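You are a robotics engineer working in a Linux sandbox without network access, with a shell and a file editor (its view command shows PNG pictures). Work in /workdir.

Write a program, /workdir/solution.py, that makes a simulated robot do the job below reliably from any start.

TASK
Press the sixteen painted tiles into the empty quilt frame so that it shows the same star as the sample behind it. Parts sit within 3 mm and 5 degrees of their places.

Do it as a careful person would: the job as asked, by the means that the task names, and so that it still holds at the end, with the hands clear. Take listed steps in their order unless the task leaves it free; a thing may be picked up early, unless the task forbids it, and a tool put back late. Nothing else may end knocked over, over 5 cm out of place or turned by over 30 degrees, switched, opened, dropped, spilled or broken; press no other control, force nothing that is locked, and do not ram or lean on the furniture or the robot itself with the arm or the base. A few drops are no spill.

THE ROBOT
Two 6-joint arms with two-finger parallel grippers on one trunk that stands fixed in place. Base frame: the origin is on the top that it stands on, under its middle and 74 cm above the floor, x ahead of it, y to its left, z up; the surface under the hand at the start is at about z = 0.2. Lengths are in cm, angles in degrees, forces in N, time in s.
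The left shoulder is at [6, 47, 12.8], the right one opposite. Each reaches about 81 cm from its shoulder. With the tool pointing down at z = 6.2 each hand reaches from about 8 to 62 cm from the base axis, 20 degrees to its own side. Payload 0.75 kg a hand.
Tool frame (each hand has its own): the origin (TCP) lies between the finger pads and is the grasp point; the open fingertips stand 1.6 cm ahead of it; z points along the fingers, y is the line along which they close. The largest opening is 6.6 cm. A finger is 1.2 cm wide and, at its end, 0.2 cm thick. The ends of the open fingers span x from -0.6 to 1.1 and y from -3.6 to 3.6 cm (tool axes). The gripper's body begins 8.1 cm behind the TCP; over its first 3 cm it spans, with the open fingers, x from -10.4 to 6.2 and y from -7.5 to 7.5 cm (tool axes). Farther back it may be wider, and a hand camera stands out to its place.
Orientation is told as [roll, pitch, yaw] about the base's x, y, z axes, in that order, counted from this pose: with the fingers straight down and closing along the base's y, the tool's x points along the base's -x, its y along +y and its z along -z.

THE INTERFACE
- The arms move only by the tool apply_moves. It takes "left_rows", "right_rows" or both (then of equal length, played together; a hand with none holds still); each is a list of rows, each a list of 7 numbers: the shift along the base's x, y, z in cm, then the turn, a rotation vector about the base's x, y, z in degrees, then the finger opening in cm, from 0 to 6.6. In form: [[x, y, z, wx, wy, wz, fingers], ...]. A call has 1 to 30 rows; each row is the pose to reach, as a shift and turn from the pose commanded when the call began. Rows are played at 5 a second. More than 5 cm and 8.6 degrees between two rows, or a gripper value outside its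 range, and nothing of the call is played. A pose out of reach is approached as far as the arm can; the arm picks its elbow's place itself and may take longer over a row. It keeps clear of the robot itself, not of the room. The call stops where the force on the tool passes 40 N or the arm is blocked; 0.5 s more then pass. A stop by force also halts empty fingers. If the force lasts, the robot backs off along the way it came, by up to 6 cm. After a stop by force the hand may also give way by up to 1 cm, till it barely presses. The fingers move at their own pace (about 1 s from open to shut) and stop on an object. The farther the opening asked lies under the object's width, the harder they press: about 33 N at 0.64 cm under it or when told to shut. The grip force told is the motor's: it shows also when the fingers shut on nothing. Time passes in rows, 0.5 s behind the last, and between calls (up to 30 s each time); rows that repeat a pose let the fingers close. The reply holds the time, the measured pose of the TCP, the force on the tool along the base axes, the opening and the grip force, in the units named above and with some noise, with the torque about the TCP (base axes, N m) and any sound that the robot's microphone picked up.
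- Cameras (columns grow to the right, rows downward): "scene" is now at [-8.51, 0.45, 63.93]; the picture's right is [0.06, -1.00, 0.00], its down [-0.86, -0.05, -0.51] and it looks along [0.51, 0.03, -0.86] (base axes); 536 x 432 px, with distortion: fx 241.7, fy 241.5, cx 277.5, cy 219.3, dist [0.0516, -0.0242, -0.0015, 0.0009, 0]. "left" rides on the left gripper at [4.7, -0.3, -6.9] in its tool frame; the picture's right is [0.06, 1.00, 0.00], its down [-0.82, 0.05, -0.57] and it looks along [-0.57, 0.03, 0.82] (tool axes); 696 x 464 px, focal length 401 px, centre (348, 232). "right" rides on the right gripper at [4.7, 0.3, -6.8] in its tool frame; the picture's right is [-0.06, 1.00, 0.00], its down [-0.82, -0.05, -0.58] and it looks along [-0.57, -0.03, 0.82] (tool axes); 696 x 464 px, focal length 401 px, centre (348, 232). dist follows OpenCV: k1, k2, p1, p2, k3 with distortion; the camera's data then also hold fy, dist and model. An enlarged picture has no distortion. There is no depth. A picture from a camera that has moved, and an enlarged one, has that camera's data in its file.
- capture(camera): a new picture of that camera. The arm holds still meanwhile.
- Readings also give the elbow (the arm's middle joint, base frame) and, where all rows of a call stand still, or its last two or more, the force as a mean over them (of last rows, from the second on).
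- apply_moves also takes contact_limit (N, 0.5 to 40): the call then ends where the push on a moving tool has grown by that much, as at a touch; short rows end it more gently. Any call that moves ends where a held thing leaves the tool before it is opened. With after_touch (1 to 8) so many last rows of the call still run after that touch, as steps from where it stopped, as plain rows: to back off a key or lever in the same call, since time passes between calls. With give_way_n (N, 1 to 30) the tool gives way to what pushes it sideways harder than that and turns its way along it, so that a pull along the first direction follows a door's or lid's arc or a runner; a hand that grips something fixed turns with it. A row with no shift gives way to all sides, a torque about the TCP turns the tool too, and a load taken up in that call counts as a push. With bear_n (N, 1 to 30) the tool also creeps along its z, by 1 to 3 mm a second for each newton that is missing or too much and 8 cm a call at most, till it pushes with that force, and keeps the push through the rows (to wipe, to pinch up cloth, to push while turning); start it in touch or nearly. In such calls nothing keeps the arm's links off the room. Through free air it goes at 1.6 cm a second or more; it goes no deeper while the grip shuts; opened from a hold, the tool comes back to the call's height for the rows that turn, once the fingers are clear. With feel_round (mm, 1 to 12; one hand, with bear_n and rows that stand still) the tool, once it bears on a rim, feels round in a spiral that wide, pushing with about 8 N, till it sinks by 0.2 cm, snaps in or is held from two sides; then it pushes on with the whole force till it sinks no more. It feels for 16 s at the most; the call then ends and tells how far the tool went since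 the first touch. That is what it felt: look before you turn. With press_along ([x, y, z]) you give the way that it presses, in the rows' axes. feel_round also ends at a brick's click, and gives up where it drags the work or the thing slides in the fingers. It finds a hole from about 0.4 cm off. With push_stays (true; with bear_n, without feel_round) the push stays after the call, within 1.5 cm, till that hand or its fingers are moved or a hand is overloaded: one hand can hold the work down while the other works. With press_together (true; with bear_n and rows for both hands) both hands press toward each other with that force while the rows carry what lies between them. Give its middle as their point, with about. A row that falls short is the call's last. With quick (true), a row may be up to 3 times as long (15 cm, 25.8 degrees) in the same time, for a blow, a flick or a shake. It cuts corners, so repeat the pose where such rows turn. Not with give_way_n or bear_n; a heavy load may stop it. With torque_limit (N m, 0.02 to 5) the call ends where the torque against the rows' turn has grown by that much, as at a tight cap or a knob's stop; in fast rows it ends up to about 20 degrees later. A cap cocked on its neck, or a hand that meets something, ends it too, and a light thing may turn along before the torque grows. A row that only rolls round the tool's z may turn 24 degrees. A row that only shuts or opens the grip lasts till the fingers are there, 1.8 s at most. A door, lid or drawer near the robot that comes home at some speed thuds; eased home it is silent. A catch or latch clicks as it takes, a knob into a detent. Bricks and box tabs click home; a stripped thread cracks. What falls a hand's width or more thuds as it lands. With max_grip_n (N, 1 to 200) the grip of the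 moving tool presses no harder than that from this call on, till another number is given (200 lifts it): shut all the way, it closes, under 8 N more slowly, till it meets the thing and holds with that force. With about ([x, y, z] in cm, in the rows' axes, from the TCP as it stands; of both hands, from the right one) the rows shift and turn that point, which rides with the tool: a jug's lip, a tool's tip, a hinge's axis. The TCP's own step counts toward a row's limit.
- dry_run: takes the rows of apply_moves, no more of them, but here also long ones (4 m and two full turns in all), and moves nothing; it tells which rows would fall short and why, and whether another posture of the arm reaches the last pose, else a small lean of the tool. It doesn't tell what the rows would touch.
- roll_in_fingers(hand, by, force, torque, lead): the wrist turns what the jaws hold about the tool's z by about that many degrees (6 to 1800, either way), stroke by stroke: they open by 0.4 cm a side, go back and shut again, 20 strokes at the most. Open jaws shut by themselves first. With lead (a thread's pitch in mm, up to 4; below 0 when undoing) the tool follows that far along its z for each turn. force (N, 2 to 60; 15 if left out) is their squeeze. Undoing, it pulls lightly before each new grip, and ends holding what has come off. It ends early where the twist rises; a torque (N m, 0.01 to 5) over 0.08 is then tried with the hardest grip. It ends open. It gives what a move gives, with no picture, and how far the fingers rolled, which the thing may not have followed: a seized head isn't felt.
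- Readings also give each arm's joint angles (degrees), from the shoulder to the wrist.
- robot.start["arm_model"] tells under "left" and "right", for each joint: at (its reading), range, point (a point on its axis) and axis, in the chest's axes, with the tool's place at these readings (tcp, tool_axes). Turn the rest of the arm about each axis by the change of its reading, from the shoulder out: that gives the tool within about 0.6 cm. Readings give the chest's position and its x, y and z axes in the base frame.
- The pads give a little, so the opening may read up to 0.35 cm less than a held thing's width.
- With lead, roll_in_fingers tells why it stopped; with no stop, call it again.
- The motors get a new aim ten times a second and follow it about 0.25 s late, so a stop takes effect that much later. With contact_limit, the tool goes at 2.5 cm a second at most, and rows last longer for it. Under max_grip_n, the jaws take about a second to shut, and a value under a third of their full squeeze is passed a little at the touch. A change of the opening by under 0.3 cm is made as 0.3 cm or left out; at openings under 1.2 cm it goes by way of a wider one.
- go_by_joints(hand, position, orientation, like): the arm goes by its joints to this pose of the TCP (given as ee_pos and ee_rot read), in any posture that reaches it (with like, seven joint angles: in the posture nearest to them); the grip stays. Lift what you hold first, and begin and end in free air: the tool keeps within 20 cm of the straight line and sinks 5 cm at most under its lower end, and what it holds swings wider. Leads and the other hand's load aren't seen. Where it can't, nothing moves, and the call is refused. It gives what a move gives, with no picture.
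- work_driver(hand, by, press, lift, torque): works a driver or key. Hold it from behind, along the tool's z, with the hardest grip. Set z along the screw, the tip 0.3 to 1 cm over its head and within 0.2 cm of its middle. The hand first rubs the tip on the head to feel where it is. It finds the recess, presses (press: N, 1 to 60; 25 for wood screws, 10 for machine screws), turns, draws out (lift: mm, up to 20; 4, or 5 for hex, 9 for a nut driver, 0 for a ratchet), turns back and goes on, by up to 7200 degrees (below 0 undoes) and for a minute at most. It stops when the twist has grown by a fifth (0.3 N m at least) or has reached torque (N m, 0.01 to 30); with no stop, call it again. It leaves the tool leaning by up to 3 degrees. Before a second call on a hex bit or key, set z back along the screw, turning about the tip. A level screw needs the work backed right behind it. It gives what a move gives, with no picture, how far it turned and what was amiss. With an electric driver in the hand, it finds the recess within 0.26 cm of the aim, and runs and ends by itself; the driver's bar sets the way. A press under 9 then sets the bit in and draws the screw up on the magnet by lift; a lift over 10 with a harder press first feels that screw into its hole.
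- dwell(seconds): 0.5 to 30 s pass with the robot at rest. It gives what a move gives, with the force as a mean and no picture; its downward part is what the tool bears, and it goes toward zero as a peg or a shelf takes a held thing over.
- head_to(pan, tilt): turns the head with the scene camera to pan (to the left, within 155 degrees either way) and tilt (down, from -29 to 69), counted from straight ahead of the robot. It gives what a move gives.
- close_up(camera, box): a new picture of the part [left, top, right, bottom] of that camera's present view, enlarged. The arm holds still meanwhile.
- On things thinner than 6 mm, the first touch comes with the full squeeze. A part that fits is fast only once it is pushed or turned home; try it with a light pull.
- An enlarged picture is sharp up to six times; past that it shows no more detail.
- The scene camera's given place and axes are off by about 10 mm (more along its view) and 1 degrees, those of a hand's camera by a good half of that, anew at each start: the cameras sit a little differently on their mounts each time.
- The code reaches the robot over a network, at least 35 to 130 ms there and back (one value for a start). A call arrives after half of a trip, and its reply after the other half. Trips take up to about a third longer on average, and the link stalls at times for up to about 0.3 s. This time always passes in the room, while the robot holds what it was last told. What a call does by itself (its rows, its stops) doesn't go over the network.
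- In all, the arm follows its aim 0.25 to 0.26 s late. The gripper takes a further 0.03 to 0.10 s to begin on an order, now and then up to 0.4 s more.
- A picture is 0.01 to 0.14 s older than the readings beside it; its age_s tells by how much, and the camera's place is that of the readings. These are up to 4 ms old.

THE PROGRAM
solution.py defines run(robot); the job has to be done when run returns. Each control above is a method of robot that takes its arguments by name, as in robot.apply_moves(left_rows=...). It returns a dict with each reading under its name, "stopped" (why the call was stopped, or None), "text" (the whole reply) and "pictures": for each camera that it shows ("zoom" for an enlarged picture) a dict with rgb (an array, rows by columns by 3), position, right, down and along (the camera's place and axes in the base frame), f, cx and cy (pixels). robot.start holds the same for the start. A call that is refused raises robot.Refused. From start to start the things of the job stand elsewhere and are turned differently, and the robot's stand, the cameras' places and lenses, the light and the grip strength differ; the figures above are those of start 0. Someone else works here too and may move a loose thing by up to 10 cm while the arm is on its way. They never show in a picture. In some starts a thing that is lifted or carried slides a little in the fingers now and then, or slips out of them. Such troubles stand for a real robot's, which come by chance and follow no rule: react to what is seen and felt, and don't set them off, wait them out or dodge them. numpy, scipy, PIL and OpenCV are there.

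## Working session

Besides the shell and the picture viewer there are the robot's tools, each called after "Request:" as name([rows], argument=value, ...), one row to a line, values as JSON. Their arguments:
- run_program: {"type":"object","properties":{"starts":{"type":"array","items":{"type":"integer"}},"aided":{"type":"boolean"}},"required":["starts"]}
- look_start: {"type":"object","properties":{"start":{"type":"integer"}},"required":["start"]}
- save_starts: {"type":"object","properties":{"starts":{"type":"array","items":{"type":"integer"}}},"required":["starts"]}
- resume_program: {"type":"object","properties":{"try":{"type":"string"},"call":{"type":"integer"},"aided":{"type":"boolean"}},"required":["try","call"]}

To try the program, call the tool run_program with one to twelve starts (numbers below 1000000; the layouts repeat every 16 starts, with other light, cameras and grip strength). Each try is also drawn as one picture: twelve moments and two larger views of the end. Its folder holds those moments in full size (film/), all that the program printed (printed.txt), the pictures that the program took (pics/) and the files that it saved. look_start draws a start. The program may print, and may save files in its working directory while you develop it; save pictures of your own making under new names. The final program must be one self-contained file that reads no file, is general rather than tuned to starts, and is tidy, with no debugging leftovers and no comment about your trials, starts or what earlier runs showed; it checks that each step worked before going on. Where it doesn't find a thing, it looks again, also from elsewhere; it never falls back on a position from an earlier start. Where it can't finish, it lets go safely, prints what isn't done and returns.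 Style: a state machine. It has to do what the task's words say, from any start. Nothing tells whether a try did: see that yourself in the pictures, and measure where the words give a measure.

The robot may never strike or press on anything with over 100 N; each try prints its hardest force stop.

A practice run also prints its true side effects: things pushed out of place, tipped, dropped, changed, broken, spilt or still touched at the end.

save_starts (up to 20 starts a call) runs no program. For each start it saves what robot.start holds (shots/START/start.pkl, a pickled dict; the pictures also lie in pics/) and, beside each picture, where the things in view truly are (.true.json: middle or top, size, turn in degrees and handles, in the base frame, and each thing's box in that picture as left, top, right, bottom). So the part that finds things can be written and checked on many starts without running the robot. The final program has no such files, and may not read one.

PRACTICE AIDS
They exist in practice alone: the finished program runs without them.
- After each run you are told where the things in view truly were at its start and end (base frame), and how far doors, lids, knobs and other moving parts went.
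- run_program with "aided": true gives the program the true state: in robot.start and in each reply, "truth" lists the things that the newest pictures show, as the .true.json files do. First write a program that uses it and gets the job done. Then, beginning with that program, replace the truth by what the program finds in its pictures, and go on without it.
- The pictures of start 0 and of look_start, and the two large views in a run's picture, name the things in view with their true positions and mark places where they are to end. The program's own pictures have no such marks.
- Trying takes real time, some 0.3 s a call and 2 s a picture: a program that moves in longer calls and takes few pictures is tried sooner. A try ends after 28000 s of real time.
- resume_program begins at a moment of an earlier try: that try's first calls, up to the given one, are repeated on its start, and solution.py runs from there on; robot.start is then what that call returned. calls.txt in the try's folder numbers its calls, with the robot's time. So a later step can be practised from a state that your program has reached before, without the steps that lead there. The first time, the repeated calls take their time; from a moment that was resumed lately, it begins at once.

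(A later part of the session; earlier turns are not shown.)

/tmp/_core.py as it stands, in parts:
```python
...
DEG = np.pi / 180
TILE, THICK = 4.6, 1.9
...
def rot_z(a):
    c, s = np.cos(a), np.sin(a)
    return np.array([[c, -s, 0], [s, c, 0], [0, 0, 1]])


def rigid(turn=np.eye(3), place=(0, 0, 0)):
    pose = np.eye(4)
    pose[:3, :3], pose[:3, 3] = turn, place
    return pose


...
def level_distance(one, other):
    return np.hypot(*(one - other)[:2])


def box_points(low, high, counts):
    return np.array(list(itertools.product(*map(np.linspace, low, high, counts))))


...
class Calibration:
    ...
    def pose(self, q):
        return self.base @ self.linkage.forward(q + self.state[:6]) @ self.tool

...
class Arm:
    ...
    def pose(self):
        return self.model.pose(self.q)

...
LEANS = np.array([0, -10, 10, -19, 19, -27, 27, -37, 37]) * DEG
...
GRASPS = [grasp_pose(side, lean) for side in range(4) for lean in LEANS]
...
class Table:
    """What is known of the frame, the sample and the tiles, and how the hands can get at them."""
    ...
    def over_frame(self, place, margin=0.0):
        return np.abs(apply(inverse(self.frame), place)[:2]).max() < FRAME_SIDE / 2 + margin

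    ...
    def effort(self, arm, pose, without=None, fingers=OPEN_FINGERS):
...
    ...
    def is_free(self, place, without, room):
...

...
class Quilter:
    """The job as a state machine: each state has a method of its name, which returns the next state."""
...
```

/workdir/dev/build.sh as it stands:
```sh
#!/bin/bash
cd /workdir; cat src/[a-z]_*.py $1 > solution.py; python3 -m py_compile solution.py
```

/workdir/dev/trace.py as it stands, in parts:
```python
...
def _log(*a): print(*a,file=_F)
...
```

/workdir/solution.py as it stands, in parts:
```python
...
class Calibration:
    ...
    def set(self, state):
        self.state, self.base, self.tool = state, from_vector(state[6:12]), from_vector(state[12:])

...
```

```bash
cd /workdir; cat src/g_table.py; cat dev/trace.py dev/toss.py; cat dev/sum.sh
```

```text
# ---------------------------------------------------------------- the table, and what to move where

GRIP_DEPTH = 1.0
APPROACH_OPENING, RELEASE_OPENING = 5.8, 5.5
HOVER, STROKE = 5.0, 5.0
RELAY_EFFORT, HOPELESS_EFFORT = 9.0, 18.0
LEANS = np.array([0, -10, 10, -19, 19, -27, 27, -37, 37]) * DEG
SAMPLE_BOX = (-16, -14.5, -25), (21, 14.5, 0)
TIP = np.array([(TIP_FAR + TIP_NEAR) / 2, 0, TIP_Z])
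HAND_POINTS = np.r_[box_points((-10.4, -7.5, -11.1), (6.2, 7.5, -8.1), (6, 5, 2)),
                    box_points((-6, -5, -21), (6, 5, -14), (3, 3, 2)),
                    box_points((3, -2.5, -9), (8, 2.5, -5), (2, 2, 2))]
OPEN_FINGERS, SHUT_FINGERS = (np.concatenate([finger_section(side, opening, back) for side in (-1, 1)
                                              for back in (0, 0.5, 1, 1.6, 2.4, 3.2)])
                              for opening in (APPROACH_OPENING, SHUT))


def grasp_pose(side, lean):
    """The tool's pose in a tile's axes for a grip on two opposite sides, leaning along them."""
    turn = rot_z(side * 90 * DEG) @ rot_y(lean) @ TOOL_DOWN
    return rigid(turn, (0.5 * abs(np.sin(lean)) - GRIP_DEPTH) * UP - turn @ TIP)


GRASPS = [grasp_pose(side, lean) for side in range(4) for lean in LEANS]
LEAN_EFFORTS = np.tile((LEANS / (16 * DEG)) ** 2 / 2 + 3 * (np.abs(LEANS) > 30 * DEG), 4)
STAND_OFFS = [grasp @ shift(4, 0, -11) for grasp in GRASPS]
POKES = [shift(z=-GRIP_DEPTH) @ rigid(rot_z(yaw * DEG) @ rot_x(tilt * DEG) @ TOOL_DOWN) @ rigid(place=-TIP)
         for tilt in (0, -22, 22, -42, 42) for yaw in range(0, 360, 30)]
# A tile on its face is gripped with the hand leaning one way, and stood on edge with it leaning the other.
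BACK = rigid(rot_x(np.pi), -THICK * UP)
TURNING_GRASPS = [BACK @ rigid(place=0.9 * SIDES[side]) @ grasp_pose(side, 31 * DEG) for side in range(4)]
TURNED_TOOL = rot_y(-48 * DEG) @ TOOL_DOWN


def slantwise(tile):
    """A level pose at a standing tile, from whose four sides the tile is seen at a slant."""
    return rigid(rot_z(np.arctan2(tile.pose[1, 2], tile.pose[0, 2]) + 45 * DEG), tile.place)


def count_alike(pose, others, angle):
    return sum(np.linalg.norm((other - pose)[:3, 3]) < 2 and apart(pose, other)[1] < angle for other in others)


@dataclass
class Job:
    """One tile's move to a pocket or, if cell is None, on the table; a pushed tile isn't gripped."""
    tile: Tile
    arm: Arm
    grasp: np.ndarray
    target: np.ndarray
    cell: tuple = None
    pushed: bool = False

    @property
    def start(self):
        """The tool's pose at the tile."""
        return self.tile.pose @ self.grasp


class Table:
    """What is known of the frame, the sample and the tiles, and how the hands can get at them."""

    def __init__(self):
        self.frame = self.board = self.pattern = None
        self.loose, self.strays, self.filled = [], [], set()
        self.setbacks, self.blocked = [], []

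    def seat(self, cell):
        """The pose of the tile that belongs in a pocket, when it is home."""
        return self.frame @ rigid(rot_z(self.pattern[cell][1]), cell_centre(cell) + (THICK - DEPTH) * UP)

    def seated_poses(self):
        """The filled pockets' tiles, in the frame's axes."""
        return [inverse(self.frame) @ self.seat(cell) for cell in self.filled]

    def tiles(self, without=None):
        """All known tiles, loose or home, but one."""
        return [tile for tile in self.loose if tile is not without] \
            + [Tile(self.pattern[cell][0], self.seat(cell)) for cell in self.filled]

    def open_cells(self):
        return [cell for cell in CELLS if cell not in self.filled]

    def pocket_under(self, tile):
        """The pocket that a tile sits in with the sample's colour and turn, pressed home or not."""
        for cell in CELLS:
            off = inverse(self.seat(cell)) @ tile.pose
            if tile.colour == self.pattern[cell][0] and np.abs(off[:2, 3]).max() < 0.22 and off[2, 3] < 0.45 \
                    and abs(heading(off)) < 3.5 * DEG and slope(off) < 7 * DEG:
                return cell
        return None

    def over_frame(self, place, margin=0.0):
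        return np.abs(apply(inverse(self.frame), place)[:2]).max() < FRAME_SIDE / 2 + margin

    def on_sample(self, eye, place):
        """Whether the sight line from an eye to a place meets the sample's tiles."""
        eye, place = apply(inverse(self.board), [eye, place])
        return np.abs((eye + (place - eye) * eye[2] / (eye[2] - place[2]))[:2]).max() < 2 * PITCH

    def clear_height(self, without=None):
        """A height at which a carried tile or the fingertips pass over everything."""
        tops = [apply(tile.pose, tile_corners())[:, 2].max() for tile in self.loose if tile is not without]
        return max(tops + [FRAME_TOP + THICK - DEPTH]) + 2.0

    def gap(self, points, without=None):
        """How near points come to the table, the frame or any tile but one."""
        half = FRAME_SIDE / 2
        gaps = [points[:, 2].min(), box_gap(apply(inverse(self.frame), points), (-half, -half, -5), (half, half, 0))]
        gaps += [box_gap(apply(inverse(tile.pose), points), (-TILE / 2, -TILE / 2, -THICK), (TILE / 2, TILE / 2, 0))
                 for tile in self.tiles(without) if ((points - tile.place) ** 2).sum(1).min() < 7 ** 2]
        return min(gaps)

    def fixture_gap(self, arm, points):
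        """How near points come to the head's post, the arm's base or the sample."""
        post, base = (np.hypot(*(points - foot)[:, :2].T).min() for foot in (0, arm.linkage.shoulder))
        sample = np.inf if self.board is None else box_gap(apply(inverse(self.board), points), *SAMPLE_BOX)
        return min(post - 4.5, base - 7.5, sample)

    def hand_gap(self, arm, pose):
        """How near the hand comes to the fixtures, or its body to the work."""
        points = apply(pose, HAND_POINTS)
        low = self.frame is not None and points[:, 2].min() < 9
        return min(self.fixture_gap(arm, np.r_[points, [apply(pose, TIP)]]), self.gap(points) - 0.7 if low else np.inf)

    def finger_gap(self, pose, without, fingers):
        """How near the fingers come to anything but one tile; over the frame they may graze its top."""
        return self.gap(apply(pose, fingers) + 0.35 * self.over_frame(pose[:3, 3], -1) * UP, without)

    def effort(self, arm, pose, without=None, fingers=OPEN_FINGERS):
        """How awkward it is to work with the tool at a pose; infinite where it can't be done."""
        q = arm.model.joints(shift(z=HOVER) @ pose)
        if not within_limits(q, -5 * DEG) or not within_limits(arm.model.joints(pose), -5 * DEG):
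            return np.inf
        hand, tips = self.hand_gap(arm, pose), self.finger_gap(pose, without, fingers)
        if hand < 0.5 or tips < 0.05 or count_alike(pose, self.blocked, 6 * DEG):
            return np.inf
        outside = np.abs(apply(pose, HAND_POINTS)[:, :2]).max(0) - (56, 52)
        failures = sum(count_alike(pose, self.setbacks, angle * DEG) for angle in (6, 25))
        return (max(0, 48 - q[ELBOW] / DEG) / 13) ** 2 + max(0, abs(q[ROLL]) / DEG - 140) / 20 \
            + max(0, 3 - hand) ** 2 / 2 + (max(0, 0.6 - tips) / 0.22) ** 2 \
            + 0.2 * outside.clip(0).sum() + 3 * failures

    def efforts(self, arms, pose, without=None, grasps=GRASPS):
        """The effort for each arm and grasp of a tile at a pose."""
        return LEAN_EFFORTS + [[self.effort(arm, pose @ grasp, without) for grasp in grasps] for arm in arms]

    def easiest(self, arms, pose, without=None, grasps=GRASPS):
        """The least effort of these, with its arm and the tool's pose."""
        efforts = self.efforts(arms, pose, without, grasps)
        a, g = np.unravel_index(efforts.argmin(), efforts.shape)
        return efforts[a, g], arms[a], pose @ grasps[g]

    def is_free(self, place, without, room):
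        return all(level_distance(tile.place, place) > room for tile in self.loose if tile is not without)

    def near_pocket(self, place, cell):
        return self.over_frame(place, 1.5) and level_distance(place, self.seat(cell)[:3, 3]) < 7

    def free_spots(self, without):
        """Bare places on the table round the frame, the nearest to the robot's middle line first."""
        places = [place for place in box_points((13, -33, THICK), (40, 33, THICK), (10, 23, 1))
                  if not self.over_frame(place, 5) and self.is_free(place, without, 8)]
        return sorted(places, key=lambda place: abs(place[1]) + 0.4 * place[0])

    def matching(self, arms):
        """The best pairing of open pockets and loose tiles, as (cell, tile, efforts to pick, efforts to put)."""
        cells, pairs = self.open_cells(), {}
        puts = {cell: self.efforts(arms, self.seat(cell)) for cell in cells}
        costs = np.full((len(cells), len(self.loose)), 1000.0)
        for j, tile in enumerate(self.loose):
            pick = self.efforts(arms, tile.pose, tile)
            for i, cell in enumerate(cells):
                if tile.colour == self.pattern[cell][0]:
                    put = self.efforts(arms, self.seat(cell), tile) if self.over_frame(tile.place, 3) else puts[cell]
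                    pairs[i, j] = (cell, tile, pick, put)
                    costs[i, j] = min((pick + put).min(), RELAY_EFFORT) + 5 * (1 - tile.support) \
                        - 20 * (self.pocket_under(tile) == cell)
        return [pairs[pair] for pair in zip(*linear_sum_assignment(costs)) if pair in pairs]

    def next_job(self, arms, last_arm):
        """Right a fallen tile, else place a tile, else push one that the fingers can't get round."""
        for tile in self.loose:
            if tile.colour is None:
                job = self.turning(arms, tile) if tile.face_down else self.pushing(arms, tile)
                if job is not None:
                    return job
        pairs = self.matching(arms)
        stuck = [tile for _, tile, pick, _ in pairs if np.isinf(pick.min())]
        pushes = (self.pushing(arms, tile) for tile in stuck + [tile for tile in self.loose if tile.face_down])
        return self.placing(arms, last_arm, pairs) or next(filter(None, pushes), None)

    def placing(self, arms, last_arm, pairs):
        """The easiest move of a tile to its pocket or, where none can go there directly, toward it."""
        switch = np.array([[2.0 * (arm is not last_arm)] for arm in arms])
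        direct, relayed = [], []
        for cell, tile, pick, put in pairs:
            covered = any(self.near_pocket(other.place, cell) for other in self.loose if other is not tile)
            total = pick + put + (np.inf if covered else 0)
            a, g = np.unravel_index(total.argmin(), total.shape)
            job = Job(tile, arms[a], GRASPS[g], self.seat(cell), cell)
            if total[a, g] < RELAY_EFFORT:
                direct.append((total[a, g] + switch[a, 0] - 10 * self.over_frame(tile.place), job))
            elif not covered or self.over_frame(tile.place, 1.5):
                relayed.append((total[a, g], job, pick, put))
        if direct:
            return min(direct, key=lambda option: option[0])[1]
        for total, job, pick, put in sorted(relayed, key=lambda option: option[2].min()):
            in_the_way = self.over_frame(job.tile.place, 1.5)
            effort, relay = self.relay(arms, job.tile, pick, put.clip(max=20) if in_the_way else put)
            if effort + 2 < total:
                return relay
            if np.isfinite(total):
                return job
        return None

    def relay(self, arms, tile, pick, put):
        """The easiest move to a spot on the table from which the tile can go on to its pocket."""
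        best = (np.inf, None)
        for count, place in enumerate(self.free_spots(tile) if np.isfinite(pick.min() + put.min()) else ()):
            for turn in np.arange(3) * 30 * DEG:
                efforts = self.efforts(arms, rigid(rot_z(turn), place), tile)
                for quarter in range(4):
                    there = np.roll(efforts, -quarter * len(LEANS), axis=1)
                    total = pick + there + (there + put).min()
                    a, g = np.unravel_index(total.argmin(), total.shape)
                    if total[a, g] < best[0]:
                        spot = rigid(rot_z(turn + quarter * 90 * DEG), place)
                        best = (total[a, g], Job(tile, arms[a], GRASPS[g], spot))
            if best[0] < count / 6:
                break
        return best

    def turning(self, arms, tile):
        """The easiest way to stand a tile that lies on its face on its edge, at a free spot."""
        pick, arm, grasp = min(((self.effort(arm, tile.pose @ grasp, tile), arm, grasp)
                                for arm in arms for grasp in TURNING_GRASPS), key=lambda option: option[0])
        if pick > HOPELESS_EFFORT:
            return None
        spots = [resting(rot_z(turn) @ TURNED_TOOL @ grasp[:3, :3].T, place)
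                 for place in self.free_spots(tile) for turn in np.arange(12) * 30 * DEG]
        put, spot = self.easiest_spot(arm, tile, grasp, spots)
        return Job(tile, arm, grasp, spot) if np.isfinite(put) else None

    def easiest_spot(self, arm, tile, grasp, spots):
        """The pose among these at which a gripped tile is most easily set down, with its effort."""
        return min(((self.effort(arm, spot @ grasp, tile) + 0.05 * np.linalg.norm(spot[:3, 3] - tile.place), spot)
                    for spot in spots), key=lambda option: option[0], default=(np.inf, None))

    def pushing(self, arms, tile):
        """The easiest push that topples a standing tile on its back, or shoves a lying one toward the open."""
        ways = [rot_z(eighth * 45 * DEG)[:, 0] for eighth in range(8)]
        if not tile.face_up and not tile.face_down:
            ways = [-unit(tile.pose[:3, 2] * (1, 1, 0))]
        corners, spots = apply(tile.pose, tile_corners()) - tile.place, self.free_spots(tile)
        body, best = apply(tile.pose @ shift(z=-THICK / 2), SURFACE_POINTS) + 0.2 * UP, (np.inf, None)
        for way in ways:
            behind = tile.place + ((corners @ way).min() - 2) * way + corners[:, 2].max() * UP
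            start, stroke = rigid(rot_z(np.arctan2(way[1], way[0])), behind), rigid(place=STROKE * way)
            rooms = [min(self.gap(body + step * way, tile), *(self.fixture_gap(arm, body + step * way) for arm in arms))
                     for step in (0, 1.5, 3)]
            drawback = 15 * (rooms[0] - min(rooms)) \
                + min((np.linalg.norm(tile.place + 4 * way - spot) for spot in spots), default=0)
            for arm, pose in itertools.product(arms, start @ POKES):
                effort = drawback + 8 * (np.pi - slope(pose)) + self.effort(arm, pose, None, SHUT_FINGERS)
                if effort < best[0] and np.isfinite(self.effort(arm, stroke @ pose, tile, SHUT_FINGERS)):
                    best = (effort, Job(tile, arm, inverse(tile.pose) @ pose, stroke @ tile.pose, pushed=True))
        return best[1]

    def route(self, arm, goal):
        """The joint angles along a clear way to a pose: straight, or turning the hand in the open."""
        routes = []
        for detour in (0, 0.5, 1):
            poses = sweep(arm, goal, detour)
            path = np.array([arm.model.joints(pose) for pose in poses])
            beyond = np.maximum(LOWEST - path, path - HIGHEST).clip(0).max() / DEG
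            jump = np.abs(np.diff(np.r_[[arm.q], path], axis=0)).max() > 45 * DEG
            gaps = [self.hand_gap(arm, pose) for pose in [arm.pose] + poses]
            tight = max(0, min(2.5, gaps[0], gaps[-1]) - 0.2 - min(gaps))
            routes.append((beyond + 100 * jump + 3 * tight + 0.1 * detour, list(path)))
        return min(routes, key=lambda route: route[0])[1]


def sweep(arm, goal, detour):
    """Tool poses from the present one to a goal, turning the way that the roll joint allows.

    The way bends toward the open space beside the frame by the share detour, and turns there."""
    start = arm.pose

    def bearing(place):
        return np.arctan2(*(place - arm.linkage.shoulder)[1::-1])

    change = arm.model.joints(goal) - arm.q
    turn, by_joints = goal[:3, :3] @ start[:3, :3].T, change[WAIST] - change[ROLL]
    yaw = by_joints + wrap(np.arctan2(turn[1, 0] - turn[0, 1], turn[0, 0] + turn[1, 1]) - by_joints)
    lean = Rotation.from_matrix(start[:3, :3].T @ rot_z(-yaw) @ goal[:3, :3]).as_rotvec()
    first, last = start[:3, 3], goal[:3, 3]
    roll = yaw - bearing(last) + bearing(first)
    knots = [np.r_[place + share * ((28, 22 * arm.side, place[2]) - place), turned]
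             for place, share, turned in ((first, 0, 0), (first, detour, 0), (last, detour, 1), (last, 0, 1))]
    poses = []
    for one, other in zip(knots, knots[1:]):
        angle = (other[3] - one[3]) * np.hypot(roll, np.linalg.norm(lean))
        angle = np.hypot(angle, bearing(other[:3]) - bearing(one[:3]))
        rows = max(np.linalg.norm(other[:3] - one[:3]) / 2.5, angle / (5 * DEG))
        for share in np.linspace(0, 1, int(rows) + 3)[1:] if rows > 0.01 else ():
            *place, turned = one + (other - one) * (1 - (1 - share) ** 1.3)
            swing = rot_z(bearing(np.array(place)) - bearing(first) + turned * roll)
            poses.append(rigid(swing @ start[:3, :3] @ Rotation.from_rotvec(turned * lean).as_matrix(), place))
    return poses or [goal]




import time as _time
np.set_printoptions(precision=2,suppress=True,linewidth=200)
_F=open('trace.txt','w',buffering=1); _U=spread_of(DEG,1); _S={'t':0,'n':0,'p':0}
def _log(*a): print(*a,file=_F)
def _hook(r,n,k): return getattr(r,n)(**k)
class _Spy:
    def __init__(s,r): s.r=r; s.start=r.start; s.Refused=r.Refused
    def __getattr__(s,n):
        def f(**k):
            _S['n']+=1
            try: out=_hook(s.r,n,k)
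            except s.r.Refused as e: _log('   REFUSED',n,e); raise
            if out.get('time'): _S['t']=out['time']
            if out.get('stopped'): _log('   STOPPED',out['stopped'])
            for l in out.get('text','').split('\n'):
                if n=='apply_moves' and not l.startswith(('stopped in','left_','right_','chest','head','time','right joints','left joints','stops so far')): _log('   TEXT',l[:200])
            if n=='dry_run' and 'short' in out['text']: _log('   DRY',out['text'][:150])
            if n=='apply_moves': _S['last']=out
            return out
        return f
def _wrap(cls,name,after):
    old=getattr(cls,name)
    def new(self,*a,**k):
        r=old(self,*a,**k); after(self,r,*a,**k); return r
    setattr(cls,name,new)
def _state(name):
    old=getattr(Quilter,name)
    def new(self):
        _log(f'{name.upper()} t={_S["t"]:.0f} call={_S["n"]}'); self._in=name; t=_time.process_time()
        try: r=old(self)
        except Interrupted as e: _log('   INTERRUPTED',e); raise
        T=self.table; j=self.job
        if name=='survey':
            _log('  filled',len(T.filled),'rechecked',self.rechecked,'strays',[x[:2,3] for x in T.strays])
            _log('  loose',len(T.loose),' '.join(f'{str(x.colour)[0]}({x.place[0]:.0f},{x.place[1]:.0f},{x.place[2]:.1f}|{x.support:.1f})' for x in T.loose))
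        if name=='calibrate': _log('  friction',self.arm.friction/DEG,'offsets',self.arm.model.state[:6]/DEG)
        if name=='plan' and j: _log(f'  job {j.arm.name} {j.tile.colour} {j.tile.place} slope {slope(j.tile.pose)/DEG:.0f} {'PUSH' if j.pushed else ''} -> {j.cell or j.target[:3,3]} lean {180-slope(j.grasp)/DEG:.0f} effort {T.effort(j.arm,j.tile.pose@j.grasp,j.tile):.1f}+{T.effort(j.arm,j.target@j.grasp,j.tile):.1f} cpu {_time.process_time()-t:.1f}')
        if name=='release' and j.cell: _log('  lies',to_vector(inverse(j.target)@j.tile.pose)/_U)
        return r
    setattr(Quilter,name,new)
for _s in State:
    if _s is not State.DONE: _state(_s.name.lower())
_ff=fit_frame
def fit_frame(view,guess,*a,**k):
    f=_ff(view,guess,*a,**k); _S['ff']=(f.support,f.count,to_vector(inverse(guess)@f.pose)/_U); return f
_wrap(Quilter,'sight_frame',lambda s,r,*a,**k:_log('  frame',r,round(_S['ff'][0],2),*_S['ff'][1:]))
_fn=find_near_tiles
def find_near_tiles(view,camera,hidden,exp):
    r=_fn(view,camera,hidden,exp)
    near=[t for t in r if np.linalg.norm(t.place-exp.place)<3]
    _log('  tiles',len(r),*[f'{t.support:.2f} {to_vector(inverse(exp.pose)@t.pose)/_U} z={t.place[2]:.2f}' for t in near]); return r
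_wrap(Quilter,'sight_held',lambda s,r,*a:_log('  held',r,to_vector(s.job.grasp@s.held)/_U,s.arm.width))
_Q=[]
_wrap(Surprise,'find_stray',lambda s,r,p:_log('  stray',p,'->',r and f'{r.colour} {r.place} slope {slope(r.pose)/DEG:.0f} low {apply(r.pose,tile_corners())[:,2].min():.2f} sup {r.support:.2f}'))
_wrap(Surprise,'find_again',lambda s,r,t:_log('  again',r is not None and to_vector(inverse(t.pose)@r)/_U))
def _moved(arm,r,path,opening=None,touching=False):
    q=_Q[0]
    if q._in=='insert' and q.held is not None: _log('    ',to_vector(q.underside())/_U)
    elif q._in=='press' and touching: _log('     press',round((arm.pose-q.job.target@shift(z=GRIP_DEPTH)@q.job.grasp)[2,3],2),_S['last'][arm.name+'_contact_force'])
    else:
        e=(arm.pose-arm.model.pose(path[-1]))[:3,3]
        if np.linalg.norm(e)>.5: _log('     miss',e,len(path))
_wrap(Arm,'follow',_moved)
import pickle as _pk
_P=open('fits.pkl','wb')
def _dump(kind):
    old=getattr(Quilter,kind)
    def new(self,view,*a,**k):
        arm=self.arm; T=self.table; j=self.job
        _pk.dump(dict(kind=kind,state=self._in,strays=list(T.strays),board=T.board,call=_S['n'],sum=int(view.rgb.astype(np.int64).sum()),arm=arm.name,camera=arm.camera,tic=arm.tool_in_camera,width=arm.width,held=self.held,
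            tile=j and (j.tile.colour,j.tile.pose),grasp=j and j.grasp,target=j and j.target,cell=j and j.cell,frame=T.frame,filled=set(T.filled),pattern=T.pattern,loose=[(t.colour,t.pose) for t in T.loose]),_P); _P.flush()
        return old(self,view,*a,**k)
    setattr(Quilter,kind,new)
for _k in ('sight_tile','sight_held','sight_frame','hand_surprise'): _dump(_k)
def run(robot):
    _Q.append(Quilter(_Spy(robot))); _Q[0].run()


import random as _rn
MOST_RECOVERIES=60; MOST_STEPS=1000
_carry=Quilter.carry
def _toss(self):
    job,arm,T=self.job,self.arm,self.table
    if self.tries==0 and job.cell is not None and _S['p']<7 and _S.get('last_toss')!=len(T.filled) and _rn.random()<.5:
        _S['p']+=1; _S['last_toss']=len(T.filled); self._in='toss'
        self.lift_clear(arm)
        for _ in range(200):
            f=_rn.random()
            place=arm.pose[:3,3]*(1-f)+job.target[:3,3]*f; place[2]=_rn.uniform(7.5,10.5)
            pose=rigid(rot_z(_rn.uniform(0,6.28))@rot_y(_rn.uniform(25,50)*DEG*_rn.choice((-1,1)))@TOOL_DOWN,place)
            if T.effort(arm,pose,job.tile)<2: break
        else: return _carry(self)
        self.travel(arm,pose); arm.set_fingers(6.2); _log('TOSS',job.tile.colour,place,round(slope(pose@self.held)/DEG))
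        arm.rise(3); arm.set_fingers(SHUT)
        raise Interrupted('tossed')
    return _carry(self)
Quilter.carry=_toss
#!/bin/bash
for d in "$@"; do echo "== $d: $(grep -E "^[A-Z]" $d/trace.txt | awk '{print $1}' | sort | uniq -c | awk '{printf "%s:%s ",substr($2,1,5),$1}') slips $(grep -c 'STOPPED.*left the tool' $d/trace.txt)"; grep -E "DRY|STOPPED|REFUSED|INTERR|TEXT|held False" $d/trace.txt | grep -v "left the tool" | cut -c1-170; done
```

```bash
cd /workdir; dev/build.sh; awk 'length>120{print FILENAME": "FNR": "length}' solution.py; python3 - <<'E'
import ast,re
s=open('/workdir/solution.py').read()
t=ast.parse(s)
names=set()
for n in ast.walk(t):
    if isinstance(n,(ast.FunctionDef,ast.ClassDef)): names.add(n.name)
for n in t.body:
    if isinstance(n,ast.Assign):
        for x in ast.walk(n.targets[0]):
            if isinstance(x,ast.Name): names.add(x.id)
    if isinstance(n,(ast.Import,ast.ImportFrom)):
        for a in n.names: names.add(a.asname or a.name)
for n in sorted(names):
    c=len(re.findall(r'\b'+n+r'\b',s))
    if c<2: print('unused?',n)
E
python3 -m pyflakes solution.py 2>&1 | head; dev/build.sh dev/trace.py; wc -l solution.py
```

```text
unused? __getitem__
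unused? __len__
unused? approach
unused? calibrate
unused? carry
unused? finish
unused? inspect
unused? nudge
unused? press
unused? recover
unused? release
python3.13: No module named pyflakes
1945 solution.py
```

Request:
run_program(starts=[209,201,202])

```text
start 209: the program ran to its end; ended at 955 s after 569 calls; force stops 0; side effects: none; picture: runs/024_start209/film.png
truly, at the start (base frame, cm): green and cream tile middle [17.9, 23.8, 1.0], turned -99.0 degrees; green and cream tile middle [9.4, -32.5, 1.0], turned -118.0 degrees; green and cream tile middle [46.4, 27.1, 1.0], turned 97.0 degrees; green and cream tile middle [26.1, 31.0, 1.0], turned 91.0 degrees; red and cream tile middle [20.0, -30.4, 1.0], turned -17.0 degrees; red and cream tile middle [45.7, -14.9, 1.0], turned 32.0 degrees; red and cream tile middle [19.5, 32.0, 1.0], turned -84.0 degrees; red and cream tile middle [26.8, 23.3, 1.0], turned -175.0 degrees; red and cream tile middle [34.2, 31.0, 1.0], turned 79.0 degrees; red and cream tile middle [34.9, 22.7, 1.0], turned -100.0 degrees; red and cream tile middle [33.6, -36.5, 1.0], turned 161.0 degrees; red and cream tile middle [34.9, -17.6, 1.0], turned 44.0 degrees; blue and yellow tile middle [27.6, -29.5, 1.0], turned 92.0 degrees; blue and yellow tile middle [33.4, 44.7, 1.0], turned -126.0 degrees; blue and yellow tile middle [42.1, -26.2, 1.0], turned -105.0 degrees; blue and yellow tile middle [19.1, -15.8, 1.0], turned 72.0 degrees
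truly, at the end (base frame, cm): green and cream tile middle [40.6, 12.5, 1.9], turned 180.0 degrees; green and cream tile middle [40.6, -6.6, 1.9], turned 90.0 degrees; green and cream tile middle [21.5, 12.5, 1.9], turned -90.0 degrees; green and cream tile middle [21.5, -6.6, 1.9], turned 0.0 degrees; red and cream tile middle [34.2, -6.5, 1.9], turned 180.0 degrees; red and cream tile middle [27.8, -6.5, 1.9], turned -90.0 degrees; red and cream tile middle [27.9, 12.5, 1.9], turned 0.0 degrees; red and cream tile middle [34.2, 12.5, 1.9], turned 90.0 degrees; red and cream tile middle [21.4, 6.1, 1.9], turned 180.0 degrees; red and cream tile middle [40.6, 6.2, 1.9], turned -90.0 degrees; red and cream tile middle [21.5, -0.2, 1.9], turned 90.0 degrees; red and cream tile middle [40.6, -0.2, 1.9], turned 0.0 degrees; blue and yellow tile middle [27.8, 6.2, 1.9], turned 180.0 degrees; blue and yellow tile middle [34.2, 6.2, 1.9], turned 90.0 degrees; blue and yellow tile middle [34.2, -0.2, 1.9], turned 0.0 degrees; blue and yellow tile middle [27.8, -0.2, 1.9], turned -90.0 degrees
All sixteen tiles are home and match the sample.

start 201: the program ran to its end; ended at 915 s after 523 calls; force stops 0; side effects: none; picture: runs/024_start201/film.png
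truly, at the start (base frame, cm): green and cream tile middle [15.2, 7.0, 1.0], turned -117.0 degrees; green and cream tile middle [16.9, -28.9, 1.0], turned -76.0 degrees; green and cream tile middle [49.9, 28.2, 1.0], turned 104.0 degrees; green and cream tile middle [35.4, 25.3, 1.0], turned -91.0 degrees; red and cream tile middle [25.6, -33.2, 1.0], turned -30.0 degrees; red and cream tile middle [40.4, -21.6, 1.0], turned -52.0 degrees; red and cream tile middle [20.0, 25.1, 1.0], turned -110.0 degrees; red and cream tile middle [27.6, 21.9, 1.0], turned 170.0 degrees; red and cream tile middle [32.0, 33.6, 1.0], turned -85.0 degrees; red and cream tile middle [42.2, 15.4, 1.0], turned 44.0 degrees; red and cream tile middle [39.7, -40.1, 1.0], turned 168.0 degrees; red and cream tile middle [31.9, -18.2, 1.0], turned -88.0 degrees; blue and yellow tile middle [33.3, -30.6, 1.0], turned 95.0 degrees; blue and yellow tile middle [13.0, 33.3, 1.0], turned -122.0 degrees; blue and yellow tile middle [49.8, -25.0, 1.0], turned -129.0 degrees; blue and yellow tile middle [14.5, -20.0, 1.0], turned 91.0 degrees
truly, at the end (base frame, cm): green and cream tile middle [26.4, -11.5, 1.9], turned 0.0 degrees; green and cream tile middle [45.6, -11.5, 1.9], turned 90.0 degrees; green and cream tile middle [45.6, 7.5, 1.9], turned 180.0 degrees; green and cream tile middle [26.4, 7.5, 1.9], turned -90.0 degrees; red and cream tile middle [26.5, -5.2, 1.9], turned 90.0 degrees; red and cream tile middle [45.6, -5.2, 1.9], turned 0.0 degrees; red and cream tile middle [39.2, 7.5, 1.9], turned 90.0 degrees; red and cream tile middle [45.6, 1.1, 1.9], turned -90.0 degrees; red and cream tile middle [32.9, 7.5, 1.9], turned 0.0 degrees; red and cream tile middle [26.5,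 1.1, 1.9], turned 180.0 degrees; red and cream tile middle [39.2, -11.5, 1.9], turned 180.0 degrees; red and cream tile middle [32.8, -11.5, 1.9], turned -90.0 degrees; blue and yellow tile middle [39.2, -5.2, 1.9], turned 0.0 degrees; blue and yellow tile middle [39.2, 1.1, 1.9], turned 90.0 degrees; blue and yellow tile middle [32.8, -5.2, 1.9], turned -90.0 degrees; blue and yellow tile middle [32.8, 1.2, 1.9], turned -180.0 degrees
All sixteen tiles are home and match the sample.

start 202: the program ran to its end; ended at 937 s after 525 calls; force stops 0; side effects: none; picture: runs/024_start202/film.png
truly, at the start (base frame, cm): green and cream tile middle [19.0, 1.2, 1.0], turned 154.0 degrees; green and cream tile middle [17.3, -36.5, 1.0], turned -88.0 degrees; green and cream tile middle [49.0, 19.2, 1.0], turned 106.0 degrees; green and cream tile middle [32.6, 15.4, 1.0], turned -91.0 degrees; red and cream tile middle [24.0, -42.9, 1.0], turned -14.0 degrees; red and cream tile middle [46.1, -32.7, 1.0], turned 29.0 degrees; red and cream tile middle [21.1, 16.4, 1.0], turned -67.0 degrees; red and cream tile middle [26.5, 4.5, 1.0], turned -163.0 degrees; red and cream tile middle [32.8, 24.1, 1.0], turned -111.0 degrees; red and cream tile middle [45.5, 11.2, 1.0], turned -98.0 degrees; red and cream tile middle [40.1, -49.9, 1.0], turned 157.0 degrees; red and cream tile middle [34.4, -33.5, 1.0], turned -52.0 degrees; blue and yellow tile middle [33.8, -42.6, 1.0], turned 101.0 degrees; blue and yellow tile middle [11.7, 18.3, 1.0], turned -75.0 degrees; blue and yellow tile middle [47.8, -42.3, 1.0], turned -95.0 degrees; blue and yellow tile middle [14.2, -28.4, 1.0], turned 108.0 degrees
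truly, at the end (base frame, cm): green and cream tile middle [26.5, -21.6, 1.9], turned 0.0 degrees; green and cream tile middle [45.6, -21.6, 1.9], turned 90.0 degrees; green and cream tile middle [26.4, -2.4, 1.9], turned -90.0 degrees; green and cream tile middle [45.5, -2.4, 1.9], turned 180.0 degrees; red and cream tile middle [26.5, -15.2, 1.9], turned 90.0 degrees; red and cream tile middle [39.2, -21.5, 1.9], turned 180.0 degrees; red and cream tile middle [32.8, -2.5, 1.9], turned 0.0 degrees; red and cream tile middle [45.6, -15.2, 1.9], turned 0.0 degrees; red and cream tile middle [39.2, -2.5, 1.9], turned 90.0 degrees; red and cream tile middle [26.5, -8.9, 1.9], turned 180.0 degrees; red and cream tile middle [45.6, -8.8, 1.9], turned -90.0 degrees; red and cream tile middle [32.8, -21.5, 1.9], turned -90.0 degrees; blue and yellow tile middle [32.8, -15.2, 1.9], turned -90.0 degrees; blue and yellow tile middle [32.8, -8.9, 1.9], turned 180.0 degrees; blue and yellow tile middle [39.2, -15.2, 1.9], turned 0.0 degrees; blue and yellow tile middle [39.2, -8.8, 1.9], turned 90.0 degrees
All sixteen tiles are home and match the sample.
```

```bash
cd /workdir; ls runs/024_start202; dev/sum.sh runs/024_*; for s in 209 202; do echo $s; grep -E "^TOSS|stray |^NUDGE|PUSH|job.*None|again|STOPPED|REFUSED|DRY|lean (3[0-9])" runs/024_start$s/trace.txt | cut -c1-180; done; cat runs/024_start202/printed.txt | head
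```

```text
calls.txt
film
film.png
fits.pkl
pics
printed.txt
solution.py
trace.txt
== runs/024_start201: APPRO:17 CALIB:2 CARRY:16 FINIS:1 GRIP:16 INSER:15 PLAN:19 PRESS:16 RECOV:1 RELEA:15 SURVE:3  slips 1
== runs/024_start202: APPRO:16 CALIB:2 CARRY:16 FINIS:1 GRIP:16 INSER:16 PLAN:18 PRESS:16 RELEA:16 SURVE:2  slips 0
== runs/024_start209: APPRO:18 CALIB:2 CARRY:18 FINIS:1 GRIP:18 INSER:16 INSPE:1 PLAN:21 PRESS:16 RECOV:2 RELEA:16 SURVE:4  slips 2
209
   STOPPED stopped in row 7 (right hand): the held thing left the tool; the commanded pose is now the measured one
   STOPPED stopped in row 8 (right hand): the held thing left the tool; the commanded pose is now the measured one
  stray [ 30.84 -12.85   1.9 ] -> red [ 32.51 -12.74   2.41] slope 12 low 0.06 sup 0.91
202
All sixteen tiles are home and match the sample.
```

View /workdir/runs/024_start209/film.png

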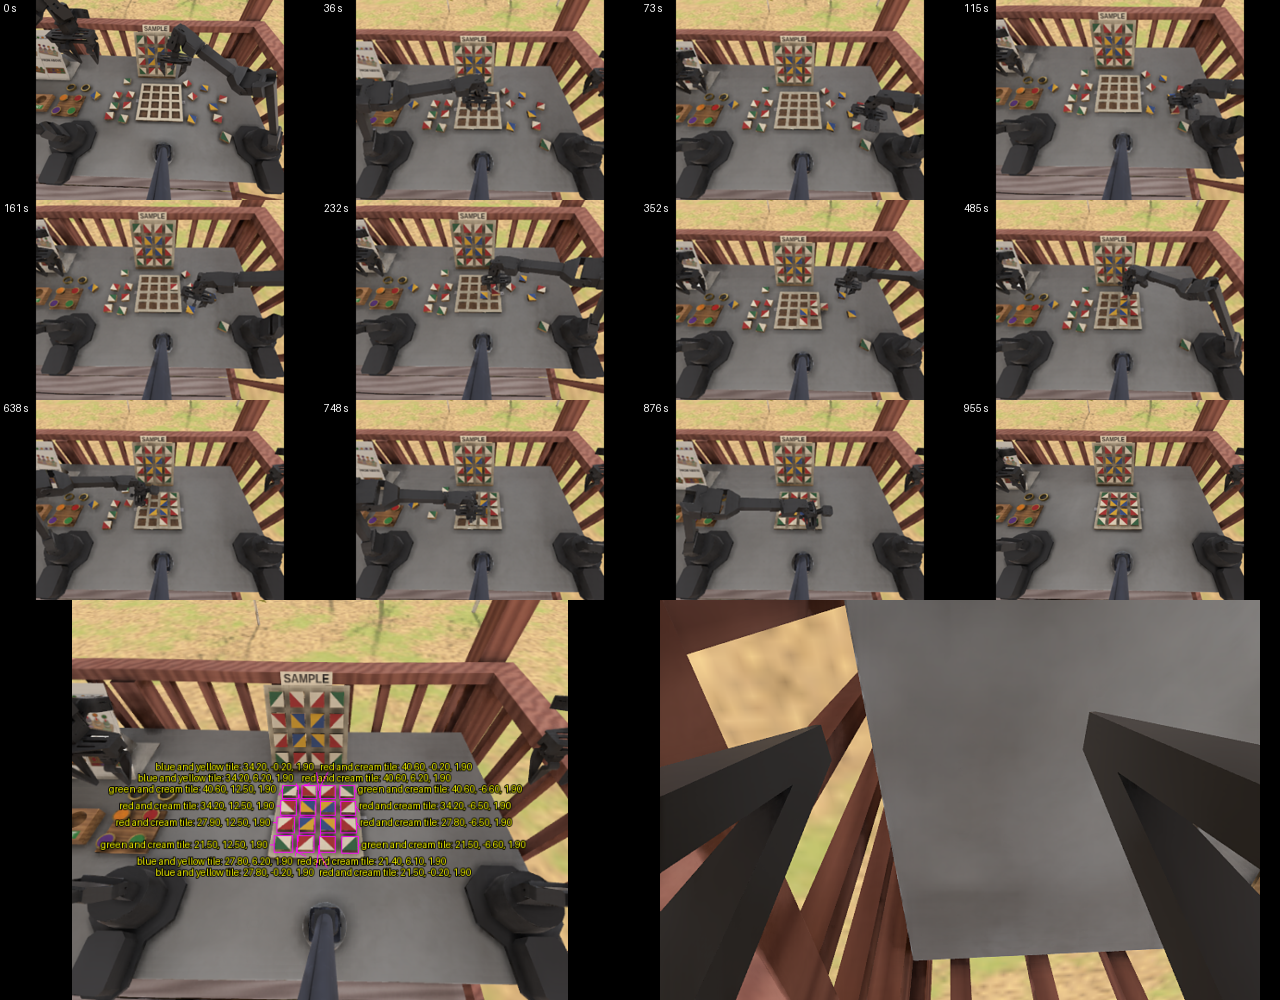

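```bash
cd /workdir; cat > dev/hide.py <<'E'


import random as _rn
# practice only: (1) the scene camera is made blind to one tile; (2) one tile is put where only a steep lean or a push reaches
_map=Quilter.map_tiles
def _blind(self,views,camera):
    _map(self,views,camera)
    T=self.table
    if 'hid' not in _S and T.loose:
        _S['hid']=_rn.choice(T.loose).place.copy(); _log('HIDE',_S['hid'])
    if not _S.get('searched'):
        T.loose=[t for t in T.loose if level_distance(t.place,_S['hid'])>3]
        T.strays=[s for s in T.strays if level_distance(s[:3,3],_S['hid'])>5]
Quilter.map_tiles=_blind
_st=Quilter.sight_tile
def _st2(self,view):
    r=_st(self,view); T=self.table
    if not _S.get('searched'): T.loose=[t for t in T.loose if t is self.job.tile or level_distance(t.place,_S['hid'])>3 or _S.get('near')]
    return r
_se=Quilter.search
def _search(self):
    r=_se(self); _S['searched']=True
    _log('  search loose',[(t.colour,t.place) for t in self.table.loose]); return r
Quilter.search=_search
def _st3(self,view):
    r=_st(self,view); T=self.table
    if not _S.get('searched') and len(T.filled)>=14: T.loose=[t for t in T.loose if t is self.job.tile or level_distance(t.place,_S['hid'])>3]
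    return r
Quilter.sight_tile=_st3
_plan=Quilter.plan
def _plan2(self):
    T=self.table
    if not _S.get('searched'):
        hidden=[t for t in T.loose if level_distance(t.place,_S['hid'])<=3]
        T.loose=[t for t in T.loose if not any(t is h for h in hidden)]
    return _plan(self)
Quilter.plan=_plan2
_carry=Quilter.carry
def _far(self):
    job,arm,T=self.job,self.arm,self.table
    if self.tries==0 and job.cell is not None and _S['p']<2 and len(T.filled)>=3+6*_S['p']:
        self._in='toss'; opts=[]
        for place in box_points((46,-40,THICK),(60,40,THICK),(8,21,1)):
            if T.over_frame(place,5) or not T.is_free(place,job.tile,8) or place[1]*arm.side<0: continue
            for turn in np.arange(12)*30*DEG:
                spot=rigid(rot_z(turn),place)
                e=T.effort(arm,spot@job.grasp,job.tile)
                if np.isfinite(e) and e<12 and abs(place[1])<33: opts.append((place[0]-.25*abs(place[1]-T.frame[1,3]),spot))
        if opts:
            _S['p']+=1
            job.cell,job.target=None,max(opts,key=lambda o:o[0])[1]; _log('FAR',job.target[:3,3]); _S['far']=job.target[:3,3]
    return _carry(self)
Quilter.carry=_far
_eff=Table.efforts
def _only_steep(self,arms,pose,without=None,grasps=GRASPS):
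    e=_eff(self,arms,pose,without,grasps)
    if 'far' in _S and grasps is GRASPS and level_distance(pose[:3,3],_S['far'])<2:
        e=np.where(np.tile(np.abs(LEANS)>30*DEG,4)&(_S['p']==1),e,np.inf)
    return e
Table.efforts=_only_steep
E
cat dev/trace.py dev/hide.py > /tmp/tail.py; dev/build.sh /tmp/tail.py; echo ok
```

```text
ok
```

Request:
run_program(starts=[48,49,57,59])

```text
start 48: the program ran to its end; ended at 1081 s after 632 calls; force stops 0; side effects: none; picture: runs/025_start48/film.png
truly, at the start (base frame, cm): green and cream tile middle [15.5, 12.4, 1.0], turned -68.0 degrees; green and cream tile middle [25.3, -36.3, 1.0], turned -96.0 degrees; green and cream tile middle [41.4, 32.9, 1.0], turned 66.0 degrees; green and cream tile middle [32.0, 31.7, 1.0], turned -90.0 degrees; red and cream tile middle [22.6, -25.7, 1.0], turned -41.0 degrees; red and cream tile middle [41.3, -18.5, 1.0], turned -17.0 degrees; red and cream tile middle [20.1, 27.7, 1.0], turned -114.0 degrees; red and cream tile middle [28.8, 19.3, 1.0], turned -170.0 degrees; red and cream tile middle [35.7, 43.4, 1.0], turned -62.0 degrees; red and cream tile middle [46.3, 23.5, 1.0], turned 143.0 degrees; red and cream tile middle [42.4, -33.7, 1.0], turned 178.0 degrees; red and cream tile middle [32.7, -18.9, 1.0], turned 164.0 degrees; blue and yellow tile middle [33.9, -28.9, 1.0], turned 84.0 degrees; blue and yellow tile middle [28.2, 39.7, 1.0], turned -81.0 degrees; blue and yellow tile middle [49.7, -23.0, 1.0], turned -56.0 degrees; blue and yellow tile middle [20.5, -15.8, 1.0], turned 50.0 degrees
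truly, at the end (base frame, cm): green and cream tile middle [45.6, 12.5, 1.9], turned 180.0 degrees; green and cream tile middle [45.6, -6.6, 1.9], turned 90.0 degrees; green and cream tile middle [26.5, -6.6, 1.9], turned 0.0 degrees; green and cream tile middle [26.4, 12.5, 1.9], turned -90.0 degrees; red and cream tile middle [32.8, -6.5, 1.9], turned -90.0 degrees; red and cream tile middle [26.5, -0.2, 1.9], turned 90.0 degrees; red and cream tile middle [45.6, 6.1, 1.9], turned -90.0 degrees; red and cream tile middle [45.6, -0.2, 1.9], turned 0.0 degrees; red and cream tile middle [32.9, 12.5, 1.9], turned 0.0 degrees; red and cream tile middle [39.2, 12.5, 1.9], turned 90.0 degrees; red and cream tile middle [26.5, 6.2, 1.9], turned 180.0 degrees; red and cream tile middle [39.2, -6.6, 1.9], turned -180.0 degrees; blue and yellow tile middle [39.2, -0.2, 1.9], turned 0.0 degrees; blue and yellow tile middle [39.2, 6.1, 1.9], turned 90.0 degrees; blue and yellow tile middle [32.8, -0.2, 1.9], turned -90.0 degrees; blue and yellow tile middle [32.9, 6.2, 1.9], turned 180.0 degrees
All sixteen tiles are home and match the sample.

start 49: the program ran to its end; ended at 1063 s after 613 calls; force stops 0; side effects: none; picture: runs/025_start49/film.png
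truly, at the start (base frame, cm): green and cream tile middle [17.9, 23.8, 1.0], turned -99.0 degrees; green and cream tile middle [9.4, -32.5, 1.0], turned -118.0 degrees; green and cream tile middle [46.4, 27.1, 1.0], turned 97.0 degrees; green and cream tile middle [26.1, 31.0, 1.0], turned 91.0 degrees; red and cream tile middle [20.0, -30.4, 1.0], turned -17.0 degrees; red and cream tile middle [45.7, -14.9, 1.0], turned 32.0 degrees; red and cream tile middle [19.5, 32.0, 1.0], turned -84.0 degrees; red and cream tile middle [26.8, 23.3, 1.0], turned -175.0 degrees; red and cream tile middle [34.2, 31.0, 1.0], turned 79.0 degrees; red and cream tile middle [34.9, 22.7, 1.0], turned -100.0 degrees; red and cream tile middle [33.6, -36.5, 1.0], turned 161.0 degrees; red and cream tile middle [34.9, -17.6, 1.0], turned 44.0 degrees; blue and yellow tile middle [27.6, -29.5, 1.0], turned 92.0 degrees; blue and yellow tile middle [33.4, 44.7, 1.0], turned -126.0 degrees; blue and yellow tile middle [42.1, -26.2, 1.0], turned -105.0 degrees; blue and yellow tile middle [19.1, -15.8, 1.0], turned 72.0 degrees
truly, at the end (base frame, cm): green and cream tile middle [40.6, 12.5, 1.9], turned 180.0 degrees; green and cream tile middle [40.6, -6.6, 1.9], turned 90.0 degrees; green and cream tile middle [21.4, 12.5, 1.9], turned -90.0 degrees; green and cream tile middle [21.5, -6.6, 1.9], turned 0.0 degrees; red and cream tile middle [34.2, -6.5, 1.9], turned 180.0 degrees; red and cream tile middle [27.8, -6.5, 1.9], turned -90.0 degrees; red and cream tile middle [40.6, 6.1, 1.9], turned -90.0 degrees; red and cream tile middle [27.8, 12.6, 1.9], turned 0.0 degrees; red and cream tile middle [34.2, 12.5, 1.9], turned 90.0 degrees; red and cream tile middle [21.5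, 6.1, 1.9], turned -180.0 degrees; red and cream tile middle [21.4, -0.2, 1.9], turned 90.0 degrees; red and cream tile middle [40.6, -0.2, 1.9], turned 0.0 degrees; blue and yellow tile middle [27.8, -0.2, 1.9], turned -90.0 degrees; blue and yellow tile middle [34.2, 6.1, 1.9], turned 90.0 degrees; blue and yellow tile middle [34.2, -0.2, 1.9], turned 0.0 degrees; blue and yellow tile middle [27.8, 6.2, 1.9], turned 180.0 degrees
All sixteen tiles are home and match the sample.

start 57: the program ran to its end; ended at 1041 s after 614 calls; force stops 0; side effects: none; picture: runs/025_start57/film.png
truly, at the start (base frame, cm): green and cream tile middle [15.2, 7.0, 1.0], turned -117.0 degrees; green and cream tile middle [16.9, -28.9, 1.0], turned -76.0 degrees; green and cream tile middle [49.9, 28.2, 1.0], turned 104.0 degrees; green and cream tile middle [35.4, 25.3, 1.0], turned -91.0 degrees; red and cream tile middle [25.6, -33.2, 1.0], turned -30.0 degrees; red and cream tile middle [40.4, -21.6, 1.0], turned -52.0 degrees; red and cream tile middle [20.0, 25.1, 1.0], turned -110.0 degrees; red and cream tile middle [27.6, 21.9, 1.0], turned 170.0 degrees; red and cream tile middle [32.0, 33.6, 1.0], turned -85.0 degrees; red and cream tile middle [42.2, 15.4, 1.0], turned 44.0 degrees; red and cream tile middle [39.7, -40.1, 1.0], turned 168.0 degrees; red and cream tile middle [31.9, -18.2, 1.0], turned -88.0 degrees; blue and yellow tile middle [33.3, -30.6, 1.0], turned 95.0 degrees; blue and yellow tile middle [13.0, 33.3, 1.0], turned -122.0 degrees; blue and yellow tile middle [49.8, -25.0, 1.0], turned -129.0 degrees; blue and yellow tile middle [14.5, -20.0, 1.0], turned 91.0 degrees
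truly, at the end (base frame, cm): green and cream tile middle [26.5, -11.5, 1.9], turned 0.0 degrees; green and cream tile middle [45.6, -11.5, 1.9], turned 90.0 degrees; green and cream tile middle [26.4, 7.5, 1.9], turned -89.0 degrees; green and cream tile middle [45.6, 7.6, 1.9], turned -180.0 degrees; red and cream tile middle [45.6, -5.2, 1.9], turned 0.0 degrees; red and cream tile middle [26.5, 1.2, 1.9], turned 180.0 degrees; red and cream tile middle [39.2, 7.5, 1.9], turned 90.0 degrees; red and cream tile middle [45.5, 1.2, 1.9], turned -90.0 degrees; red and cream tile middle [32.8, 7.6, 1.9], turned 0.0 degrees; red and cream tile middle [26.4, -5.2, 1.9], turned 90.0 degrees; red and cream tile middle [39.2, -11.6, 1.9], turned 180.0 degrees; red and cream tile middle [32.8, -11.5, 1.9], turned -90.0 degrees; blue and yellow tile middle [32.8, -5.2, 1.9], turned -90.0 degrees; blue and yellow tile middle [39.2, 1.2, 1.9], turned 90.0 degrees; blue and yellow tile middle [32.9, 1.2, 1.9], turned 180.0 degrees; blue and yellow tile middle [39.2, -5.2, 1.9], turned 0.0 degrees
All sixteen tiles are home and match the sample.

start 59: the program ran to its end; ended at 1144 s after 654 calls; force stops 0; side effects: none; picture: runs/025_start59/film.png
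truly, at the start (base frame, cm): green and cream tile middle [11.5, 7.0, 1.0], turned -68.0 degrees; green and cream tile middle [22.8, -39.0, 1.0], turned -106.0 degrees; green and cream tile middle [39.5, 26.4, 1.0], turned 91.0 degrees; green and cream tile middle [32.0, 25.8, 1.0], turned 76.0 degrees; red and cream tile middle [16.3, -31.1, 1.0], turned -14.0 degrees; red and cream tile middle [46.4, -23.0, 1.0], turned 143.0 degrees; red and cream tile middle [19.7, 20.7, 1.0], turned -72.0 degrees; red and cream tile middle [30.6, 15.3, 1.0], turned 175.0 degrees; red and cream tile middle [35.2, 37.6, 1.0], turned -105.0 degrees; red and cream tile middle [41.3, 17.3, 1.0], turned -106.0 degrees; red and cream tile middle [42.6, -42.0, 1.0], turned 140.0 degrees; red and cream tile middle [37.1, -21.3, 1.0], turned -97.0 degrees; blue and yellow tile middle [30.5, -30.1, 1.0], turned 76.0 degrees; blue and yellow tile middle [21.2, 39.7, 1.0], turned -118.0 degrees; blue and yellow tile middle [37.9, -28.5, 1.0], turned -63.0 degrees; blue and yellow tile middle [15.9, -21.5, 1.0], turned 55.0 degrees
truly, at the end (base frame, cm): green and cream tile middle [26.5, -11.5, 1.9], turned 0.0 degrees; green and cream tile middle [45.6, -11.6, 1.9], turned 90.0 degrees; green and cream tile middle [26.4, 7.5, 1.9], turned -90.0 degrees; green and cream tile middle [45.6, 7.5, 1.9], turned 180.0 degrees; red and cream tile middle [32.8, -11.6, 1.9], turned -90.0 degrees; red and cream tile middle [39.2, -11.5, 1.9], turned 180.0 degrees; red and cream tile middle [39.2, 7.5, 1.9], turned 90.0 degrees; red and cream tile middle [26.5, 1.1, 1.9], turned 180.0 degrees; red and cream tile middle [26.4, -5.2, 1.9], turned 90.0 degrees; red and cream tile middle [32.9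, 7.5, 1.9], turned 0.0 degrees; red and cream tile middle [45.5, -5.2, 1.9], turned 0.0 degrees; red and cream tile middle [45.5, 1.2, 1.9], turned -90.0 degrees; blue and yellow tile middle [39.2, -5.2, 1.9], turned 0.0 degrees; blue and yellow tile middle [39.2, 1.1, 1.9], turned 90.0 degrees; blue and yellow tile middle [32.8, -5.2, 1.9], turned -90.0 degrees; blue and yellow tile middle [32.8, 1.2, 1.9], turned -180.0 degrees
All sixteen tiles are home and match the sample.
```

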